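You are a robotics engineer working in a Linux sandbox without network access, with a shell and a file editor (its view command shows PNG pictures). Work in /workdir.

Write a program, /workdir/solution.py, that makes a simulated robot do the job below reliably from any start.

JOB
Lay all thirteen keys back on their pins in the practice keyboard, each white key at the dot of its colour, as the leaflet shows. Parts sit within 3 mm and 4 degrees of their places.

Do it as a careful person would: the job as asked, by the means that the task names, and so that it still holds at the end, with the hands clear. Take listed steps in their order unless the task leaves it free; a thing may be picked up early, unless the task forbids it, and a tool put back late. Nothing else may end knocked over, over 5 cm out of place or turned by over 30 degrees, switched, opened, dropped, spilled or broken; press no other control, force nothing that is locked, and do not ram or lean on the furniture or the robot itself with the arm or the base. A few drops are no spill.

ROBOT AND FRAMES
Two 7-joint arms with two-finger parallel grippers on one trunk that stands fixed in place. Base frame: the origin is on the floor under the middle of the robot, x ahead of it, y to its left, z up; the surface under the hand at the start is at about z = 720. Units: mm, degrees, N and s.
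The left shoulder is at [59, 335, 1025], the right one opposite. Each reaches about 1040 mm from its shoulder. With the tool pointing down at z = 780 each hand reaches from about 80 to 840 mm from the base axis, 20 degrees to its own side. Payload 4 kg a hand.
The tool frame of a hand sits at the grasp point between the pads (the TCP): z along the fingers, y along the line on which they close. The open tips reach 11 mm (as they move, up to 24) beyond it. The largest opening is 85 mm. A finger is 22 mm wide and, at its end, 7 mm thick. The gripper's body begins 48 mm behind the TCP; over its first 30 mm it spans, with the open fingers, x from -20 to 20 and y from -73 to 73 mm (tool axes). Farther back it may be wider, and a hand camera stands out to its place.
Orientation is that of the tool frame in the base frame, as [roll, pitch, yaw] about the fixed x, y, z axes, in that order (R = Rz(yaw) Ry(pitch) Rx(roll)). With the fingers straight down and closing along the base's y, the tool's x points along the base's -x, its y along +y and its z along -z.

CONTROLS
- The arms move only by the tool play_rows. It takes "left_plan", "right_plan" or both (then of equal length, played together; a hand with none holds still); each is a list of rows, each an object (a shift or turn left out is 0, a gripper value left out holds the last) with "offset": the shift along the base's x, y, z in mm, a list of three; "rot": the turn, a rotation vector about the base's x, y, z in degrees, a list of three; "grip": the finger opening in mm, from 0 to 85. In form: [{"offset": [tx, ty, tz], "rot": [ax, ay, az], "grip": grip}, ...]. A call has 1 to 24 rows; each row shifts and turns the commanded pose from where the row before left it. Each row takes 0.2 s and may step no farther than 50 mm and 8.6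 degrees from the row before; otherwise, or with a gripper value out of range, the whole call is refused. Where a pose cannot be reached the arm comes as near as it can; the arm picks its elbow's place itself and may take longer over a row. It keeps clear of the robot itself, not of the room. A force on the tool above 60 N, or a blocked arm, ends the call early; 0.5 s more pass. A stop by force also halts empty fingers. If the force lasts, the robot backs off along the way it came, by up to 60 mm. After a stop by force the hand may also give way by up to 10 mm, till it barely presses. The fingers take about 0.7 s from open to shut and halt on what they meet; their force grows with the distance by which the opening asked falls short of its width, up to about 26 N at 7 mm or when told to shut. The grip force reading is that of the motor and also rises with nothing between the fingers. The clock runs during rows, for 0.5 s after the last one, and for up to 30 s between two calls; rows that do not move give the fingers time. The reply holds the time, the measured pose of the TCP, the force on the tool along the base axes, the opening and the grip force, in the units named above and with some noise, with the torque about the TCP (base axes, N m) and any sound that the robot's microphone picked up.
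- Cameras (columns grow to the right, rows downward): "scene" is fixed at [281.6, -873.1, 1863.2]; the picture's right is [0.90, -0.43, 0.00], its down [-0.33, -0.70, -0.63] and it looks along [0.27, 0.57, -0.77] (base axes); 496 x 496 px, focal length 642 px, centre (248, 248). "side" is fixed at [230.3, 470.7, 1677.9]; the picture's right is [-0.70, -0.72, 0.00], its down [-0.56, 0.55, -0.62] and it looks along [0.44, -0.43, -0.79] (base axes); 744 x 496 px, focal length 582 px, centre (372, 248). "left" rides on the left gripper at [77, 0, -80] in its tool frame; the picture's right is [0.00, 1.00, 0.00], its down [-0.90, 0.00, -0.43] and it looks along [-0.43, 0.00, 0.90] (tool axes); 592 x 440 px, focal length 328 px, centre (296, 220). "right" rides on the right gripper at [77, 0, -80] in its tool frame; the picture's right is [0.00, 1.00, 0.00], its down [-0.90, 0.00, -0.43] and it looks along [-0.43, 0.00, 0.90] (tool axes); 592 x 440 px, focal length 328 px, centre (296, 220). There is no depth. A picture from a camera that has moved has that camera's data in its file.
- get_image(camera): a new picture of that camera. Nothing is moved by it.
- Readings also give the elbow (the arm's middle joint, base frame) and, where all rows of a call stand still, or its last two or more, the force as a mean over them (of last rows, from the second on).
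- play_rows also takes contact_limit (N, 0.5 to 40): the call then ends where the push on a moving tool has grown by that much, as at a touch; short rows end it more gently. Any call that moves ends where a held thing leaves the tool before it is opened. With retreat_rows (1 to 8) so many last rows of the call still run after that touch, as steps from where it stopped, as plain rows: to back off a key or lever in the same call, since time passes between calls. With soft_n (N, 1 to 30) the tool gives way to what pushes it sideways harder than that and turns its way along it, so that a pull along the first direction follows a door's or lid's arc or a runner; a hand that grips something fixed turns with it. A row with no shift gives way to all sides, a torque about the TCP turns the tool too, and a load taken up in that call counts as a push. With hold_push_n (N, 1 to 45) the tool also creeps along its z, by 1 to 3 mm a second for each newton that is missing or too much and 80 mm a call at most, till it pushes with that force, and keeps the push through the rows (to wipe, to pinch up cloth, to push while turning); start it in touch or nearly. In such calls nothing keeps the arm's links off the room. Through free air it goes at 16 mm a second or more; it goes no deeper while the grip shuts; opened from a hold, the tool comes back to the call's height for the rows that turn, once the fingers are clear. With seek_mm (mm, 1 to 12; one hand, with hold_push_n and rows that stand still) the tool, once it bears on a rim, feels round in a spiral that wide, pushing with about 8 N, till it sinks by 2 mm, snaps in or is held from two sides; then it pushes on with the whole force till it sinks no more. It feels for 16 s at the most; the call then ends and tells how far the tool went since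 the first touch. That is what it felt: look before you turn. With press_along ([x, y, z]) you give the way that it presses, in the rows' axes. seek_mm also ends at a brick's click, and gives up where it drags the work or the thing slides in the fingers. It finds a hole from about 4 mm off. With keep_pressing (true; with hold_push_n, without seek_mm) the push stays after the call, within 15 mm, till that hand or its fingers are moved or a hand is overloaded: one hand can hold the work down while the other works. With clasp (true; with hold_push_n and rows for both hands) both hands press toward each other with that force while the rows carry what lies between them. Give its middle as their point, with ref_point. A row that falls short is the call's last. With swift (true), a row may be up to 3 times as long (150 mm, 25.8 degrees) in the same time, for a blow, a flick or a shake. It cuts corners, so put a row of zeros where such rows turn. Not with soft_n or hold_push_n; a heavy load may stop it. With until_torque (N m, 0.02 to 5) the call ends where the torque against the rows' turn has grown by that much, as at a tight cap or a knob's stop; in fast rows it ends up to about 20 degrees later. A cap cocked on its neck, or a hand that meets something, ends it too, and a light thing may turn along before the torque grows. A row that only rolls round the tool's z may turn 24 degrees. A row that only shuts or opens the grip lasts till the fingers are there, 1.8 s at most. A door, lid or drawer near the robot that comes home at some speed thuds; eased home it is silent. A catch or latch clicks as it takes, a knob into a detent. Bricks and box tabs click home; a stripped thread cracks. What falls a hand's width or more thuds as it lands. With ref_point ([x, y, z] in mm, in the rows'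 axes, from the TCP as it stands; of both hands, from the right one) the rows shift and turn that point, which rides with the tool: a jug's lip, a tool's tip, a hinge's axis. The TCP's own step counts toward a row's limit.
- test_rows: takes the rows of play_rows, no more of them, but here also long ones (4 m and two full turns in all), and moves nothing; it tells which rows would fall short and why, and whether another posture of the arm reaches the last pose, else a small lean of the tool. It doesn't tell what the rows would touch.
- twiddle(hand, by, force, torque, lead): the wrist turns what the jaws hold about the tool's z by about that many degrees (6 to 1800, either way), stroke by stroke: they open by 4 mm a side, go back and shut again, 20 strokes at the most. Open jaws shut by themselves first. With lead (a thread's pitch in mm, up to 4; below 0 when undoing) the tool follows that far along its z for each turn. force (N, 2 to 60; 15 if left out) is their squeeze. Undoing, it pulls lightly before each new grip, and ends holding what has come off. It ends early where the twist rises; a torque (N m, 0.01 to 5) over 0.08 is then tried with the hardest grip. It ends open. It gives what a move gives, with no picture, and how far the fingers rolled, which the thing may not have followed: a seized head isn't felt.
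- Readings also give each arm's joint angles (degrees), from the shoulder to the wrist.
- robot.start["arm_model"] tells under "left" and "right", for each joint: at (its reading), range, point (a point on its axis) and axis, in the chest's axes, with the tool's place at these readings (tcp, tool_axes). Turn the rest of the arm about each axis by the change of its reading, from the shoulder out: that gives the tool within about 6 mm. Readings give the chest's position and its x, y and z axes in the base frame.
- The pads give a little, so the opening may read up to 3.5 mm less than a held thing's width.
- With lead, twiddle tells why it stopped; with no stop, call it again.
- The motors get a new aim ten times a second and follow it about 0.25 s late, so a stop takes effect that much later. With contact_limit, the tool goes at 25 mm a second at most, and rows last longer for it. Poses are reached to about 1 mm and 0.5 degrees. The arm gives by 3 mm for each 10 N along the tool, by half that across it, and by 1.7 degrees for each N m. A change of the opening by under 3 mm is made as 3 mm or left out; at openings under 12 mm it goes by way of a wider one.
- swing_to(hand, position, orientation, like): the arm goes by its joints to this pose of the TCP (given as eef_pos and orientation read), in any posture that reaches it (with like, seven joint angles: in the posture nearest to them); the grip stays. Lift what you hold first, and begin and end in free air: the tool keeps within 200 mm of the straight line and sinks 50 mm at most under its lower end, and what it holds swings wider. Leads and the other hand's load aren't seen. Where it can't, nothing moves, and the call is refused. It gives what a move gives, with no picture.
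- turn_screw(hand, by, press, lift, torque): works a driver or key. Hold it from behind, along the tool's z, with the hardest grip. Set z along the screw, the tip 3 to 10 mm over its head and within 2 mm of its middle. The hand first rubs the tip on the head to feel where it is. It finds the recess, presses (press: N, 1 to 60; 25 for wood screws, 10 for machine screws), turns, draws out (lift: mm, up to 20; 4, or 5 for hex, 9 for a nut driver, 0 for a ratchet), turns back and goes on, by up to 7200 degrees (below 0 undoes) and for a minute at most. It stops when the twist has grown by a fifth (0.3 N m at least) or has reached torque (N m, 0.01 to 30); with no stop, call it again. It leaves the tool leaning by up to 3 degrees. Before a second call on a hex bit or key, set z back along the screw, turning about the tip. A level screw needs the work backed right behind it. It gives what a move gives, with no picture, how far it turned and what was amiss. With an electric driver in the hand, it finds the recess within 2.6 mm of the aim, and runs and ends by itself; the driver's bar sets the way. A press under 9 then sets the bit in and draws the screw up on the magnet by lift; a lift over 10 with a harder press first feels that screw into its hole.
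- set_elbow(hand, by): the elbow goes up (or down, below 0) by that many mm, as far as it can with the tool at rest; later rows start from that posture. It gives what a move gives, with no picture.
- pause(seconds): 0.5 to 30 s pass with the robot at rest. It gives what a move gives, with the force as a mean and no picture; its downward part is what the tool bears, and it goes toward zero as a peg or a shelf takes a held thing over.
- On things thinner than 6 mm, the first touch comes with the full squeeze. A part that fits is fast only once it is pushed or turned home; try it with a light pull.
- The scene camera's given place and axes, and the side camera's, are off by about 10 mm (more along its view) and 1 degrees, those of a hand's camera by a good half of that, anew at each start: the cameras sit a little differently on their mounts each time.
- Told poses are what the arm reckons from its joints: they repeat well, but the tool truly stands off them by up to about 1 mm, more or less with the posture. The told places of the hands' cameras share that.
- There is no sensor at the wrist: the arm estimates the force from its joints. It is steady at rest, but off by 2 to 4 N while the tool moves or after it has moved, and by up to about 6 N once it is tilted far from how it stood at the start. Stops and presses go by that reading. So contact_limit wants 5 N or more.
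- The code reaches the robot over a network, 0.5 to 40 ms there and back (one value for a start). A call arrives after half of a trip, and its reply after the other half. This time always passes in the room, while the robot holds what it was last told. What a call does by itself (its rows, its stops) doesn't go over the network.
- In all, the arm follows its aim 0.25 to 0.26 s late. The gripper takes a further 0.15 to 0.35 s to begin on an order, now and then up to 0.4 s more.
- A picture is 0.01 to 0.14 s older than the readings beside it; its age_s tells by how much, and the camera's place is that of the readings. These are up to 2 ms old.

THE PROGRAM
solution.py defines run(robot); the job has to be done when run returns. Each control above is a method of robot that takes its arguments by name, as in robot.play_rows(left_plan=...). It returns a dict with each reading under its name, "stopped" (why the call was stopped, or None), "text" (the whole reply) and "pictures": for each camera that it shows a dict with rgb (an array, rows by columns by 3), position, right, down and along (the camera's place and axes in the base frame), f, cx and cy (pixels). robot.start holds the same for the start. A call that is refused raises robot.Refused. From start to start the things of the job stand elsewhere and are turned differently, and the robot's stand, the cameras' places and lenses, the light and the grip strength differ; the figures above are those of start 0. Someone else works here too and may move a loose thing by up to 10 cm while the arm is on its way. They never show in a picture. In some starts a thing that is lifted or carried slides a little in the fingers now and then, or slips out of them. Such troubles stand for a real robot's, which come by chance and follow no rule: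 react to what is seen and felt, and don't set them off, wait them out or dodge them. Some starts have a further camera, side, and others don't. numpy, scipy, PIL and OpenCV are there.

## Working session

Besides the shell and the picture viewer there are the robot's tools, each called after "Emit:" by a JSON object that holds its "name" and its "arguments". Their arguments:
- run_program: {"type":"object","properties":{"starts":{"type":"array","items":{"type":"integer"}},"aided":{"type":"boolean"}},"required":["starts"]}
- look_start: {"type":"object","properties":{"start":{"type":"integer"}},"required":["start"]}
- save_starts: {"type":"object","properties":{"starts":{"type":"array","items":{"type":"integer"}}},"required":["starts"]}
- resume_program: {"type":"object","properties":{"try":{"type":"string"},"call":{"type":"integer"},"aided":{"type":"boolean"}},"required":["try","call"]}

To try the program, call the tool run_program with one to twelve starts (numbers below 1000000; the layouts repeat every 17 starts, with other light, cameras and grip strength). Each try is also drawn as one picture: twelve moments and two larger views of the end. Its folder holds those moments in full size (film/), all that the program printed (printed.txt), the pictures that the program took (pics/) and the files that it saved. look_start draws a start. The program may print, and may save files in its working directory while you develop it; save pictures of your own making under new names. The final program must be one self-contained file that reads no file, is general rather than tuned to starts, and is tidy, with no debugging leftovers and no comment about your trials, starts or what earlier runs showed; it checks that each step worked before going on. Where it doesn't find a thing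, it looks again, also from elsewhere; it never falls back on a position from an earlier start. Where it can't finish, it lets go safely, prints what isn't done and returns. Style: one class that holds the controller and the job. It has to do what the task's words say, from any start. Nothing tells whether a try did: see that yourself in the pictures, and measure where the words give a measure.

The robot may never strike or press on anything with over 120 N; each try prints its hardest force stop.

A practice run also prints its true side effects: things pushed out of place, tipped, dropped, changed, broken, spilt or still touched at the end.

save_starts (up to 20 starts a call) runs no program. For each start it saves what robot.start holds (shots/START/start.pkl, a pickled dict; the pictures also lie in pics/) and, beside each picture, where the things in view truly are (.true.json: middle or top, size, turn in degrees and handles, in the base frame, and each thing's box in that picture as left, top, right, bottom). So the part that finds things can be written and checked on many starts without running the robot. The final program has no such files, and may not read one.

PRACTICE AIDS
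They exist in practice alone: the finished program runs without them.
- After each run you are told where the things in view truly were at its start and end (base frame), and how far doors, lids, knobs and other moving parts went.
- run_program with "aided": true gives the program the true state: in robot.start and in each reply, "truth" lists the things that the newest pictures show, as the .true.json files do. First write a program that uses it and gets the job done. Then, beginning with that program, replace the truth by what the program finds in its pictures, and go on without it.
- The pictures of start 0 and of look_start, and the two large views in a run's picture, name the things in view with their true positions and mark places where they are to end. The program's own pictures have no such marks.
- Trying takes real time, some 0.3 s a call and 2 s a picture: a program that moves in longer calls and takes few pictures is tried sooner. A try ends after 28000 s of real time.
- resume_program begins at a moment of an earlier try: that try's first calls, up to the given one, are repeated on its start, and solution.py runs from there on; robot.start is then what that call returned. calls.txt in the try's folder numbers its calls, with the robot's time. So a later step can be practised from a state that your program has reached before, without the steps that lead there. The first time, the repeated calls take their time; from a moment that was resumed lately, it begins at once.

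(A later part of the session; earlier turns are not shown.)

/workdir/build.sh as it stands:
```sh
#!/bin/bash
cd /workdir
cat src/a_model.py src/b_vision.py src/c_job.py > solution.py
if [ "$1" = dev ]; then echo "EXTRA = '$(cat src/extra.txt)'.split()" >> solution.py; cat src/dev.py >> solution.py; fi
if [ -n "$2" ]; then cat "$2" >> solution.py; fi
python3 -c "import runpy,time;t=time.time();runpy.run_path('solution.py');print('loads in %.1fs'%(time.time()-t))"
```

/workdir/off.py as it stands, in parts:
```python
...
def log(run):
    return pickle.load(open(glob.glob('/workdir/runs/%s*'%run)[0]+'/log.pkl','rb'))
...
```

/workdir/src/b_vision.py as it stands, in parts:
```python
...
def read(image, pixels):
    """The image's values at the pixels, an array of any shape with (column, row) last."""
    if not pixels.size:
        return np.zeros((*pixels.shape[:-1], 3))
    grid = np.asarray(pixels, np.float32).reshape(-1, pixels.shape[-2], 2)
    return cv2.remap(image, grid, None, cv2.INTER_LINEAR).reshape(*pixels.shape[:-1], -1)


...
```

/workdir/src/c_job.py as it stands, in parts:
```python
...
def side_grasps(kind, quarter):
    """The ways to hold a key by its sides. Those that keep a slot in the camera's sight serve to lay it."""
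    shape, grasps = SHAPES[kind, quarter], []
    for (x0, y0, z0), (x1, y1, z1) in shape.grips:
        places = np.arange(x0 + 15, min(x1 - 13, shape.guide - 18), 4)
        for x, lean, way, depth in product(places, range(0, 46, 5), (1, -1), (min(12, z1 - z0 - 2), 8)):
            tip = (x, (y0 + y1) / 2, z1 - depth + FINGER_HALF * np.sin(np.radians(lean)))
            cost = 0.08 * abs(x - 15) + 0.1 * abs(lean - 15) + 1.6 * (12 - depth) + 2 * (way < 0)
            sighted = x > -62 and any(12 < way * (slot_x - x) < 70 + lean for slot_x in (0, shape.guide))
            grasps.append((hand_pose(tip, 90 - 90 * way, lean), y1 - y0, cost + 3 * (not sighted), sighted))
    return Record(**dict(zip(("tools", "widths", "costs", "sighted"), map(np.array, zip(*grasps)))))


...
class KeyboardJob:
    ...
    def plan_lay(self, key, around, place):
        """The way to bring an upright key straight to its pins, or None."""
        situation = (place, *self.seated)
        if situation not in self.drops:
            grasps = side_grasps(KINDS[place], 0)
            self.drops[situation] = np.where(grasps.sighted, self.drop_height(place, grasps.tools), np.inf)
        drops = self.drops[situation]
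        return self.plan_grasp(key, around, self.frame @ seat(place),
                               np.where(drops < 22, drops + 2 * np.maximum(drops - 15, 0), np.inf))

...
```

```bash
cd /workdir && cut -c1-230 runs/011_start0/dev.txt | sed -n 150,260p; python3 - <<'EOF'
from off import *
L=log('011')
for n in (145,146,147,207,208,216,239,279):
    name,kw,out=L[n-1]
    print('-----',n,name, len(kw.get('right_plan',[])))
    print(out['text'][:700] if n in(208,) else out['stopped'], out['right_gripper_width'], out['right_grip_force'], out['right_eef_pos'], out['time'])
EOF
```

```text
#239 t486 lay(black/0<682.6 -410.7 720.0|-0.0 -0.0 -4.7> s=1.00 n=79, plan(right c=14.5 tip=[27.  0.  9.] 180.0 -15.0 0.0>)) -> False 
#241 t489 search_at([ 703.  -412.5  813.5]) -> None missing []; black/0(674,-410,-4) high C/0(680,-316,-2) B/0(647,201,1)
#241 t489 next_action() -> [lay{'place': 10} black/0<684.3 -410.6 720.0|-0.0 -0.0 -4.4> s=1.00 n=88 plan(right c=15.2 tip=[35.  0.  9.] 180.0 -15.0 0.0>)] 
#246 t499 take(black/0<683.9 -410.9 720.0|-0.0 -0.0 -4.5> s=1.00 n=88, plan(right c=15.2 tip=[35.  0.  9.] 180.0 -15.0 0.0>)) -> True s=1.00 n=81 w=12.0 q=[-7.1, 55.5, 1.1, 77.1, -3.1, 32.4, 5.5]
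#249 t505 check_hold(right, view249) -> True s=0.85 n=48 w=12.0 F=[-1.0, 0.6, -1.1] <29.7 0.1 30.7|-180.0 -14.8 -0.1>
#249 t505 frame_in(view249, <653.9 -43.8 720.0|-0.0 0.0 -6.1>) -> <654.0 -43.6 720.1|0.0 -0.0 -6.1> s=0.95 n=208
#252 t508 check_hold(right, view252) -> True s=1.00 n=48 w=12.0 F=[0.1, -1.9, 1.0] <29.7 0.1 30.6|-180.0 -14.6 -0.2>
#252 t508 on_pins(10, <695.4 -98.8 760.3|-0.1 -0.7 -6.0>) -> True 
#252 t508 lower_onto_pins(right, 10) -> True 
#256 t514 frame_in(view256, <654.0 -43.6 720.0|0.0 0.0 -6.1>) -> <654.1 -44.0 720.0|-0.0 0.0 -6.1> s=0.95 n=537
#256 t514 sits(view256, 10) -> True s=0.88 n=76 [ 0.07 -0.34  0.7  -0.03 -0.07  0.04]
#256 t514 inspect([10]) -> True 
#256 t514 lay(black/0<683.9 -410.9 720.0|-0.0 -0.0 -4.5> s=1.00 n=88, plan(right c=15.2 tip=[35.  0.  9.] 180.0 -15.0 0.0>)) -> True 
#256 t514 next_action() -> [lay{'place': 11} B/0<661.2 195.7 720.0|-0.0 -0.0 0.6> s=1.00 n=115 plan(left c=17.1 tip=[48.  0. 11.] 180.0 -25.0 0.0>)] 
#262 t531 take(B/0<659.8 195.7 720.0|-0.0 -0.0 0.5> s=1.00 n=115, plan(left c=17.1 tip=[48.  0. 11.] 180.0 -25.0 0.0>)) -> True s=1.00 n=85 w=12.0 q=[18.8, 52.3, 6.7, 90.3, 6.8, 13.5, -22.6]
#265 t536 check_hold(left, view265) -> True s=1.00 n=46 w=12.0 F=[0.8, 1.2, -0.8] <39.2 -0.2 32.5|-180.0 -25.3 -0.4>
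#265 t536 frame_in(view265, <654.1 -44.0 720.0|-0.0 0.0 -6.1>) -> <652.5 -42.9 720.1|0.1 0.0 -5.7> s=0.99 n=165
#268 t540 check_hold(left, view268) -> True s=1.00 n=46 w=12.0 F=[-0.7, 0.9, 0.0] <39.2 -0.2 32.4|-180.0 -25.4 -0.4>
#268 t540 on_pins(11, <671.7 -108.8 759.9|0.1 0.2 -5.7>) -> True 
#268 t540 lower_onto_pins(left, 11) -> True 
#272 t546 frame_in(view272, <652.5 -42.9 720.0|0.0 0.0 -5.7>) -> <653.5 -42.2 720.0|-0.0 0.0 -5.6> s=0.97 n=534
#272 t546 sits(view272, 11) -> True s=1.00 n=98 [ 0.15 -0.17  0.54 -0.13  0.06 -0.18]
#272 t546 inspect([11]) -> True 
#272 t546 lay(B/0<659.8 195.7 720.0|-0.0 -0.0 0.5> s=1.00 n=115, plan(left c=17.1 tip=[48.  0. 11.] 180.0 -25.0 0.0>)) -> True 
#272 t546 next_action() -> [lay{'place': 12} high C/0<693.9 -316.8 720.0|0.0 -0.0 -2.3> s=1.00 n=115 plan(right c=16.1 tip=[48.  0.  9.] 180.0 -15.0 0.0>)] 
#278 t562 take(high C/0<693.6 -316.8 720.0|0.0 -0.0 -2.3> s=1.00 n=115, plan(right c=16.1 tip=[48.  0.  9.] 180.0 -15.0 0.0>)) -> True s=1.00 n=93 w=22.0 q=[5.0, 57.1, 7.4, 73.2, -9.0, 35.0, 2.5]
   STOP #279 stopped in row 7 (right hand): the held thing left the tool; the commanded pose is now the
#279 t564 move(right, <735.4 -318.5 833.7|-180.0 -15.1 -2.3>) -> False at <735.4 -318.8 834.0|-179.9 -15.2 -2.4> q=[5.3, 50.4, 8.2, 70.6, -8.0, 44.4, 1.6] F=[-0.2, 2.6, -3.3]
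#279 t564 lower_onto_pins(right, 12) -> False 
#279 t564 lay(high C/0<693.6 -316.8 720.0|0.0 -0.0 -2.3> s=1.00 n=115, plan(right c=16.1 tip=[48.  0.  9.] 180.0 -15.0 0.0>)) -> False 
   fallen [281, 283, 285]: high C/1<696.8 -335.2 720.4|-0.9 -0.7 1.1> s=1.00 n=104 -> high C/1<696.7 -335.4 720.1|-1.1 -0.1 1.1> s=0.97 n=98 merit 0.97
#285 t574 search_at([ 735.4 -318.8  834. ]) -> None missing []; high C/1(683,-340,1)
#285 t574 next_action() -> [roll high C/1<696.7 -335.4 720.1|-1.1 -0.1 1.1> s=0.97 n=98 plan(right c=3.7 tip=[  0. -20.   9.] 180.0 15.0 -90.0>)] 
#290 t586 take(high C/1<696.6 -335.9 720.1|-1.1 -0.1 1.3> s=0.97 n=98, plan(right c=3.7 tip=[  0. -20.   9.] 180.0 15.0 -90.0>)) -> True s=1.00 n=96 w=17.9 q=[-0.5, 64.4, 22.0, 57.8, -36.4, 67.6, -61.3]
#294 t596 roll(high C/1<696.6 -335.9 720.1|-1.1 -0.1 1.3> s=0.97 n=98, plan(right c=3.7 tip=[  0. -20.   9.] 180.0 15.0 -90.0>)) -> True 
#296 t601 search_at([ 696.6 -332.7  809.6]) -> None missing []; high C/0(681,-344,2)
#296 t601 next_action() -> [lay{'place': 12} high C/0<695.3 -343.5 720.0|-0.0 0.0 1.6> s=1.00 n=123 plan(right c=17.1 tip=[52.  0.  9.] 180.0 -15.0 0.0>)] 
#301 t611 take(high C/0<695.0 -343.5 720.0|-0.0 0.0 1.5> s=1.00 n=123, plan(right c=17.1 tip=[52.  0.  9.] 180.0 -15.0 0.0>)) -> True s=1.00 n=93 w=22.0 q=[-2.0, 58.0, -0.7, 71.0, -0.7, 36.0, 3.8]
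#304 t616 check_hold(right, view304) -> True s=0.90 n=38 w=22.0 F=[0.0, 0.0, -0.8] <46.1 -0.0 31.1|-180.0 -15.0 0.1>
#304 t616 frame_in(view304, <653.5 -42.2 720.0|-0.0 0.0 -5.6>) -> <653.9 -43.5 720.5|0.0 0.1 -6.1> s=0.96 n=163
#307 t620 check_hold(right, view307) -> True s=1.00 n=38 w=22.0 F=[0.0, 0.5, -0.6] <46.1 0.0 30.8|-180.0 -15.0 0.1>
#307 t620 on_pins(12, <671.0 -127.9 759.4|-0.2 -0.1 -6.3>) -> True 
#307 t620 lower_onto_pins(right, 12) -> True 
#311 t626 frame_in(view311, <653.9 -43.5 720.0|0.0 0.0 -6.1>) -> <654.1 -43.8 720.0|0.0 -0.0 -6.1> s=0.96 n=556
#311 t626 sits(view311, 12) -> True s=0.98 n=112 [-0.06 -0.46  0.69 -0.06 -0.    0.25]
#311 t626 inspect([12]) -> True 
#311 t626 lay(high C/0<695.0 -343.5 720.0|-0.0 0.0 1.5> s=1.00 n=123, plan(right c=17.1 tip=[52.  0.  9.] 180.0 -15.0 0.0>)) -> True 
#313 t628 frame_in(view313, <654.1 -43.8 720.0|0.0 -0.0 -6.1>) -> <654.1 -43.8 720.0|-0.0 -0.0 -6.1> s=0.99 n=564
#313 t628 sits(view313, 0) -> True s=1.00 n=103 [-0.02  0.5   0.71  0.14  0.07  0.03]
#313 t628 sits(view313, 1) -> True s=1.00 n=74 [ 0.02  0.27 -0.19 -0.08 -0.21 -0.06]
#313 t628 sits(view313, 2) -> True s=0.99 n=109 [-0.18  0.05  0.5  -0.14 -0.07 -0.06]
#313 t628 sits(view313, 3) -> True s=1.00 n=76 [-0.02  0.42  0.21 -0.19 -0.07 -0.59]
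#313 t628 sits(view313, 4) -> True s=1.00 n=112 [ 0.02  0.14  0.46 -0.16 -0.06 -0.11]
#313 t628 sits(view313, 5) -> True s=0.99 n=120 [ 0.01  0.05  0.21 -0.19 -0.04 -0.12]
#313 t628 sits(view313, 6) -> False s=0.71 n=88 [ 0.15  0.25  0.13 -0.11 -0.16 -0.09]
#313 t628 sits(view313, 7) -> True s=1.00 n=112 [-0.12 -0.13  0.35  0.09 -0.04 -0.09]
#313 t628 sits(view313, 8) -> True s=1.00 n=76 [ 0.15 -0.64 -0.01  0.16 -0.16  0.48]
#313 t628 sits(view313, 9) -> True s=0.91 n=113 [-0.12 -0.12  0.68  0.06 -0.09  0.01]
#313 t628 sits(view313, 10) -> True s=0.99 n=76 [ 0.12 -0.14 -0.01  0.12 -0.15  0.06]
#313 t628 sits(view313, 11) -> True s=1.00 n=94 [ 0.03  0.24  0.47  0.14 -0.03 -0.2 ]
#313 t628 sits(view313, 12) -> True s=0.98 n=112 [-0.1  -0.44  0.68 -0.05 -0.02  0.24]
#315 t630 frame_in(view315, <654.1 -43.8 720.0|-0.0 -0.0 -6.1>) -> <654.4 -43.9 720.0|-0.0 -0.0 -6.1> s=0.95 n=474
#315 t630 sits(view315, 6) -> True s=1.00 n=68 [ 0.26  0.36 -0.01 -0.21 -0.09 -0.26]
#315 t630 inspect([0 1 2]) -> True 
real 912 s, cpu 68 s, sim 634 s
----- 145 play_rows 3
None 12.0 25.7 [721.1, -475.6, 751.3] 310.6
----- 146 play_rows 7
None 12.0 25.7 [720.4, -475.8, 833.7] 312.5
----- 147 play_rows 18
None 12.0 26.0 [721.6, -32.0, 833.2] 316.6
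----- 207 play_rows 3
None 12.0 25.7 [779.5, -231.8, 751.5] 424.9
----- 208 play_rows 7
time: 426.7
left_eef_pos: [396.5, 438.7, 1004.1]
left_orientation: [179.7, -10.1, 15.1]
left_ft_force: [0.8, 0.5, -1.0]
left_mean force: [0.82, 0.46, -0.9]
left_wrist_torque: [-0.22, -0.02, -0.1]
left_gripper_width: 85.2
left_grip_force: 0.0
left_joint angles: [-11.1, 2.0, 8.1, 113.8, -1.6, 54.2, 5.0]
left_elbow: [73.9, 337.9, 1444.8]
right_eef_pos: [779.4, -231.9, 833.9]
right_orientation: [179.8, -15.1, -5.8]
right_ft_force: [-1.4, 0.8, -1.4]
right_mean force: [-1.25, 1.32, -1.43]
right_wrist_torque: [-0.17, -0.37, 0.11]
right_gripper_width: 0.0
right_grip_force: 19.6
right_joint angles: [11.9, 57.8, 6.5, 54.0, -1.8, 53.8, -14.0]
right_elbow: [409.9, -262.0, 1248.8]
right joints allow a tu 0.0 19.6 [779.4, -231.9, 833.9] 426.7
----- 216 play_rows 7
stopped in row 4 (right hand): the held thing left the tool; the commanded pose is now the measured one 0.0 21.0 [798.9, -235.0, 801.4] 443.8
----- 239 play_rows 7
stopped in row 4 (right hand): the held thing left the tool; the commanded pose is now the measured one 0.0 21.3 [703.0, -412.5, 813.5] 486.2
----- 279 play_rows 7
stopped in row 7 (right hand): the held thing left the tool; the commanded pose is now the measured one 0.0 18.5 [735.4, -318.8, 834.0] 563.8
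```

```bash
cd /workdir && python3 - <<'EOF'
import re
p='src/c_job.py'; s=open(p).read()
s=s.replace("(1, -1), (min(12, z1 - z0 - 2), 8)):","(1, -1), (min(15, z1 - z0 - 2.5), 8)):")
s=s.replace("1.6 * (12 - depth)","1.6 * (15 - depth)")
s=s.replace("drops + 2 * np.maximum(drops - 15, 0)","drops + 2 * np.maximum(drops - 18, 0)")
open(p,'w').write(s)
EOF
./build.sh dev; timeout 500 python3 lay17.py 0 2 7
```

```text
loads in 0.7s
layout 0 13 <653.0 -43.0 720.0|0.0 0.0 -6.0> ['right', 'left'] | 
     l4/12 l16/12 r19/12 l17/12 l29/6 r19/12 l17/12 l20/12 r25/12 r19/12 r17/12 l20/12 r19/12
     MM MM Mr Mr XM MM MM rr XM Mr rr rr rr 30s
layout 2 13 <490.0 522.0 720.0|0.0 0.0 42.0> ['left'] | 
     l4/12 l16/12 l19/12 l17/12 l19/12 l20/12 l17/12 l19/12 l17/12 l19/12 l17/12 l19/12 l19/12
     rr MM MM rr Mr MM rM rr XM rr MM rr rM 63s
layout 7 13 <703.0 1.0 720.0|0.0 0.0 178.0> ['left', 'right'] | 
     l12/12 r21/12 r23/12 r21/12 l25/12 r33/12 l22/6 l23/12 l21/12 r31/12 l22/12 l24/12 r27/12
     MM MM rM XM MM MM rX MM rr rM MM rr rr 28s
```

Emit:
{"name": "run_program", "arguments": {"starts": [19,21,24,32]}}

```text
start 19: the program ran to its end; ended at 442 s after 249 calls; force stops 0; side effects: none; picture: runs/012_start19/film.png
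truly, at the start (base frame, mm): keyboard frame middle [490.0, 522.0, 750.0], turned -48.0 degrees; white key middle [244.0, 868.0, 734.0], turned -40.0 degrees; black key middle [371.0, 695.0, 735.0], turned -48.0 degrees; white key middle [711.0, 310.0, 734.0], turned -41.0 degrees; black key middle [659.0, 401.0, 735.0], turned -42.0 degrees; white key middle [353.0, 600.0, 734.0], turned -43.0 degrees; white key middle [793.0, 267.0, 734.0], turned -49.0 degrees; black key middle [86.0, 911.0, 735.0], turned -62.0 degrees; white key middle [247.0, 709.0, 734.0], turned -44.0 degrees; black key middle [240.0, 781.0, 735.0], turned -40.0 degrees; white key middle [571.0, 379.0, 734.0], turned -45.0 degrees; black key middle [750.0, 291.0, 735.0], turned -44.0 degrees; white key middle [295.0, 683.0, 734.0], turned -47.0 degrees; white key middle [699.0, 379.0, 734.0], turned -40.0 degrees; keyboard leaflet middle [694.0, 766.0, 853.0], turned -57.0 degrees
truly, at the end (base frame, mm): keyboard frame middle [490.0, 522.0, 750.0], turned -48.0 degrees; white key middle [443.0, 591.0, 760.0], turned -48.0 degrees; black key middle [515.0, 548.0, 761.0], turned -48.0 degrees; white key middle [459.0, 572.0, 760.0], turned -48.0 degrees; black key middle [533.0, 529.0, 761.0], turned -48.0 degrees; white key middle [475.0, 556.0, 760.0], turned -48.0 degrees; white key middle [490.0, 538.0, 760.0], turned -48.0 degrees; black key middle [468.0, 600.0, 761.0], turned -47.0 degrees; white key middle [506.0, 521.0, 760.0], turned -48.0 degrees; black key middle [487.0, 580.0, 761.0], turned -48.0 degrees; white key middle [523.0, 503.0, 760.0], turned -48.0 degrees; black key middle [551.0, 509.0, 761.0], turned -48.0 degrees; white key middle [538.0, 486.0, 760.0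], turned -48.0 degrees; white key middle [554.0, 468.0, 760.0], turned -47.0 degrees
   REFUSED swing_to it found no way there; nothing moved
#14 t31 swing(left, <421.2 494.5 910.0|180.0 -45.0 24.5>) -> False 
   REFUSED swing_to it found no way there; nothing moved
#16 t34 swing(left, <421.2 494.5 910.0|180.0 -45.0 24.5>) -> False 
#17 t35 travel(left, <421.2 494.5 814.8|180.0 -45.0 24.5>) -> False 
#142 t265 take(G/0<256.0 720.3 720.0|0.0 -0.0 45.8> s=1.00 n=115, plan(left c=19.1 tip=[48.  0.  6.] 180.0 -15.0 0.0>)) -> False s=1.00 n=95 w=23.9 q=[-56.7, 35.3, 11.8, 114.9, -36.6, 19.9, 53.1]
#142 t265 lay(G/0<256.0 720.3 720.0|0.0 -0.0 45.8> s=1.00 n=115, plan(left c=19.1 tip=[48.  0.  6.] 180.0 -15.0 0.0>)) -> False 
   STOP #150 stopped in row 4 (left hand): the held thing left the tool; the commanded pose is now the 
#150 t279 lower_onto_pins(left, 7) -> False 
#150 t279 lay(G/0<204.0 744.6 720.0|0.0 -0.0 41.8> s=1.00 n=115, plan(left c=19.9 tip=[52.  0.  6.] 180.0 -15.0 0.0>)) -> False 
#244 t437 sits(view244, 6) -> False s=0.69 n=76 [ 0.03  0.24 -0.42 -0.04 -0.24  0.05]
All thirteen keys sit on their pins.
real 623 s, cpu 33 s, sim 442 s

start 21: the program ran to its end; ended at 450 s after 242 calls; force stops 0; side effects: none; picture: runs/012_start21/film.png
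truly, at the start (base frame, mm): keyboard frame middle [492.0, -462.0, 750.0], turned -137.0 degrees; white key middle [793.0, -201.0, 734.0], turned -135.0 degrees; black key middle [644.0, -339.0, 735.0], turned -136.0 degrees; white key middle [277.0, -681.0, 734.0], turned -134.0 degrees; black key middle [363.0, -605.0, 735.0], turned -139.0 degrees; white key middle [613.0, -364.0, 734.0], turned -139.0 degrees; white key middle [237.0, -780.0, 734.0], turned -130.0 degrees; black key middle [833.0, -114.0, 735.0], turned -127.0 degrees; white key middle [727.0, -256.0, 734.0], turned -136.0 degrees; black key middle [768.0, -245.0, 735.0], turned -138.0 degrees; white key middle [365.0, -541.0, 734.0], turned -137.0 degrees; black key middle [267.0, -732.0, 735.0], turned -135.0 degrees; white key middle [651.0, -260.0, 734.0], turned -137.0 degrees; white key middle [351.0, -660.0, 734.0], turned -135.0 degrees; keyboard leaflet middle [729.0, -643.0, 853.0], turned -140.0 degrees
truly, at the end (base frame, mm): keyboard frame middle [492.0, -462.0, 750.0], turned -137.0 degrees; white key middle [560.0, -414.0, 760.0], turned -137.0 degrees; black key middle [519.0, -486.0, 761.0], turned -137.0 degrees; white key middle [543.0, -430.0, 760.0], turned -138.0 degrees; black key middle [499.0, -504.0, 761.0], turned -138.0 degrees; white key middle [526.0, -446.0, 760.0], turned -138.0 degrees; white key middle [509.0, -462.0, 760.0], turned -137.0 degrees; black key middle [570.0, -439.0, 761.0], turned -138.0 degrees; white key middle [491.0, -478.0, 760.0], turned -138.0 degrees; black key middle [549.0, -458.0, 761.0], turned -138.0 degrees; white key middle [474.0, -494.0, 760.0], turned -138.0 degrees; black key middle [480.0, -523.0, 761.0], turned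 -138.0 degrees; white key middle [457.0, -510.0, 760.0], turned -138.0 degrees; white key middle [440.0, -526.0, 760.0], turned -138.0 degrees; keyboard leaflet middle [729.0, -643.0, 853.0], turned -140.0 degrees
   REFUSED swing_to it found no way there; nothing moved
#14 t31 swing(right, <422.6 -441.1 910.0|180.0 -45.0 -17.0>) -> False 
   REFUSED swing_to it found no way there; nothing moved
#16 t33 swing(right, <422.6 -441.1 910.0|180.0 -45.0 -17.0>) -> False 
#17 t34 travel(right, <422.6 -441.1 813.2|180.0 -45.0 -17.0>) -> False 
#237 t445 sits(view237, 6) -> False s=0.73 n=88 [-0.22 -0.01 -0.2   0.01 -0.23 -0.17]
All thirteen keys sit on their pins.
real 634 s, cpu 37 s, sim 450 s

start 24: the program ran to its end; ended at 581 s after 273 calls; force stops 0; side effects: none; picture: runs/012_start24/film.png
truly, at the start (base frame, mm): keyboard frame middle [703.0, 1.0, 750.0], turned 88.0 degrees; white key middle [674.0, 398.0, 734.0], turned -84.0 degrees; black key middle [725.0, 225.0, 735.0], turned -87.0 degrees; white key middle [670.0, -296.0, 734.0], turned -83.0 degrees; black key middle [735.0, -198.0, 735.0], turned -86.0 degrees; white key middle [682.0, 154.0, 734.0], turned -87.0 degrees; white key middle [761.0, -409.0, 734.0], turned -80.0 degrees; black key middle [661.0, 455.0, 735.0], turned -92.0 degrees; white key middle [645.0, 304.0, 734.0], turned -88.0 degrees; black key middle [691.0, 352.0, 735.0], turned -92.0 degrees; white key middle [701.0, -151.0, 734.0], turned -87.0 degrees; black key middle [774.0, -349.0, 735.0], turned -86.0 degrees; white key middle [717.0, 263.0, 734.0], turned -87.0 degrees; white key middle [665.0, -239.0, 734.0], turned -88.0 degrees
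truly, at the end (base frame, mm): keyboard frame middle [703.0, 1.0, 750.0], turned 88.0 degrees; white key middle [690.0, -80.0, 760.0], turned 88.0 degrees; black key middle [667.0, -1.0, 761.0], turned 88.0 degrees; white key middle [690.0, -57.0, 760.0], turned 88.0 degrees; black key middle [664.0, -42.0, 761.0], turned 88.0 degrees; white key middle [690.0, -34.0, 760.0], turned 88.0 degrees; white key middle [691.0, -10.0, 760.0], turned 88.0 degrees; black key middle [668.0, 53.0, 761.0], turned 88.0 degrees; white key middle [692.0, 13.0, 760.0], turned 88.0 degrees; black key middle [668.0, 26.0, 761.0], turned 88.0 degrees; white key middle [692.0, 37.0, 760.0], turned 88.0 degrees; black key middle [665.0, -70.0, 761.0], turned 89.0 degrees; white key middle [693.0, 61.0, 760.0], turned 88.0 degrees; white key middle [693.0, 84.0, 760.0], turned 88.0 degrees; white dinghy middle [547.0, 585.0, 728.0], turned -87.0 degrees; steel ballast middle [542.0, 680.0, 735.0], turned -87.0 degrees
All thirteen keys sit on their pins.
real 799 s, cpu 31 s, sim 581 s

start 32: the program ran to its end; ended at 717 s after 321 calls; force stops 0; side effects: none; picture: runs/012_start32/film.png
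truly, at the start (base frame, mm): keyboard frame middle [511.0, -417.0, 750.0], turned -128.0 degrees; white key middle [805.0, -131.0, 734.0], turned -126.0 degrees; black key middle [684.0, -298.0, 735.0], turned -129.0 degrees; white key middle [348.0, -674.0, 734.0], turned -129.0 degrees; black key middle [425.0, -617.0, 735.0], turned -123.0 degrees; white key middle [632.0, -316.0, 734.0], turned -133.0 degrees; white key middle [364.0, -802.0, 734.0], turned -131.0 degrees; black key middle [890.0, -99.0, 735.0], turned -127.0 degrees; white key middle [737.0, -214.0, 734.0], turned -131.0 degrees; black key middle [750.0, -166.0, 735.0], turned -126.0 degrees; white key middle [452.0, -561.0, 734.0], turned -132.0 degrees; black key middle [326.0, -703.0, 735.0], turned -130.0 degrees; white key middle [704.0, -253.0, 734.0], turned -132.0 degrees; white key middle [385.0, -646.0, 734.0], turned -128.0 degrees
truly, at the end (base frame, mm): keyboard frame middle [511.0, -417.0, 750.0], turned -128.0 degrees; white key middle [571.0, -359.0, 760.0], turned -128.0 degrees; black key middle [543.0, -437.0, 761.0], turned -128.0 degrees; white key middle [557.0, -378.0, 760.0], turned -128.0 degrees; black key middle [526.0, -458.0, 761.0], turned -128.0 degrees; white key middle [542.0, -396.0, 760.0], turned -128.0 degrees; white key middle [528.0, -415.0, 760.0], turned -128.0 degrees; black key middle [584.0, -382.0, 761.0], turned -128.0 degrees; white key middle [513.0, -434.0, 760.0], turned -128.0 degrees; black key middle [568.0, -405.0, 761.0], turned -128.0 degrees; white key middle [499.0, -452.0, 760.0], turned -128.0 degrees; black key middle [510.0, -479.0, 761.0], turned -128.0 degrees; white key middle [484.0, -471.0, 760.0], turned -128.0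 degrees; white key middle [470.0, -489.0, 760.0], turned -128.0 degrees
.14 -0.09 -0.24]
#229 t437 inspect([10]) -> False 
#229 t437 lay(black/0<333.0 -709.1 720.0|0.0 -0.0 -39.8> s=1.00 n=79, plan(right c=17.5 tip=[27.  0.  6.] 180.0 -15.0 0.0>)) -> False 
   fallen [233, 235, 237]: black/2<522.7 -496.2 732.5|-2.3 -0.7 -36.7> s=0.65 n=91 -> black/2<518.6 -484.1 750.0|4.8 3.6 -38.0> s=0.48 n=90 merit 0.48
   fallen [244, 246, 248]: black/2<519.9 -485.6 739.5|0.4 -2.7 -38.8> s=0.86 n=94 -> black/2<517.4 -484.6 749.8|0.7 3.3 -38.1> s=0.61 n=92 merit 0.61
   fallen [257, 259, 261]: black/2<511.5 -474.1 716.7|-2.0 -4.4 -38.3> s=0.56 n=89 -> black/2<528.1 -463.7 703.5|3.7 1.7 -38.9> s=0.18 n=93 merit 0.18
   fallen [263, 265, 267]: black/0<516.7 -485.3 746.0|-2.2 -0.2 -37.8> s=1.00 n=79 -> black/0<517.2 -485.6 746.1|-1.8 0.0 -37.6> s=0.80 n=78 merit 0.80
#297 t638 next_action() -> None 
#299 t670 frame_in(view299, <671.8 -277.1 720.0|0.0 0.0 -39.0>) -> None s=0.11 n=326
#299 t670 frame_in(view299, <671.8 -277.1 720.0|0.0 0.0 141.0>) -> None s=0.13 n=364
#299 t670 locate_frame(right, [ 511.76 -417.08  720.  ]) -> False <511.8 -417.1 720.0|-0.0 0.0 -37.7>
#304 t681 frame_in(view304, <1092.0 120.0 720.0|0.0 0.0 -30.0>) -> None s=0.07 n=59
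#304 t681 frame_in(view304, <1092.0 120.0 720.0|0.0 0.0 150.0>) -> None s=0.46 n=103
#304 t681 locate_frame(left, [680.   0.   0.]) -> False None
#307 t690 frame_in(view307, <688.3 -255.4 720.0|0.0 0.0 51.0>) -> None s=0.10 n=556
#307 t690 frame_in(view307, <688.3 -255.4 720.0|0.0 0.0 -129.0>) -> None s=0.17 n=539
#309 t693 frame_in(view309, <472.3 -419.4 720.0|0.0 0.0 -129.0>) -> None s=0.21 n=101
#309 t693 frame_in(view309, <472.3 -419.4 720.0|0.0 0.0 51.0>) -> None s=0.21 n=203
#309 t693 locate_frame(right, [ 616.29 -287.38    0.  ]) -> False None
#312 t701 frame_in(view312, <304.3 127.4 720.0|0.0 0.0 153.0>) -> None s=0.00 n=0
#312 t701 frame_in(view312, <304.3 127.4 720.0|0.0 0.0 -27.0>) -> None s=0.00 n=0
#312 t701 locate_frame(left, [616.29 287.38   0.  ]) -> False None
#315 t708 frame_in(view315, <409.1 -636.9 720.0|0.0 0.0 -126.0>) -> None s=0.13 n=511
#315 t708 frame_in(view315, <409.1 -636.9 720.0|0.0 0.0 54.0>) -> None s=0.15 n=514
#315 t708 locate_frame(right, [ 437.1  -520.91    0.  ]) -> False None
#318 t714 frame_in(view318, <253.1 204.9 720.0|0.0 0.0 -177.0>) -> None s=0.00 n=0
#318 t714 frame_in(view318, <253.1 204.9 720.0|0.0 0.0 3.0>) -> None s=0.00 n=0
#318 t714 locate_frame(left, [437.1  520.91   0.  ]) -> False None
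Not laid on their pins: A#
real 2281 s, cpu 1407 s, sim 717 s
```

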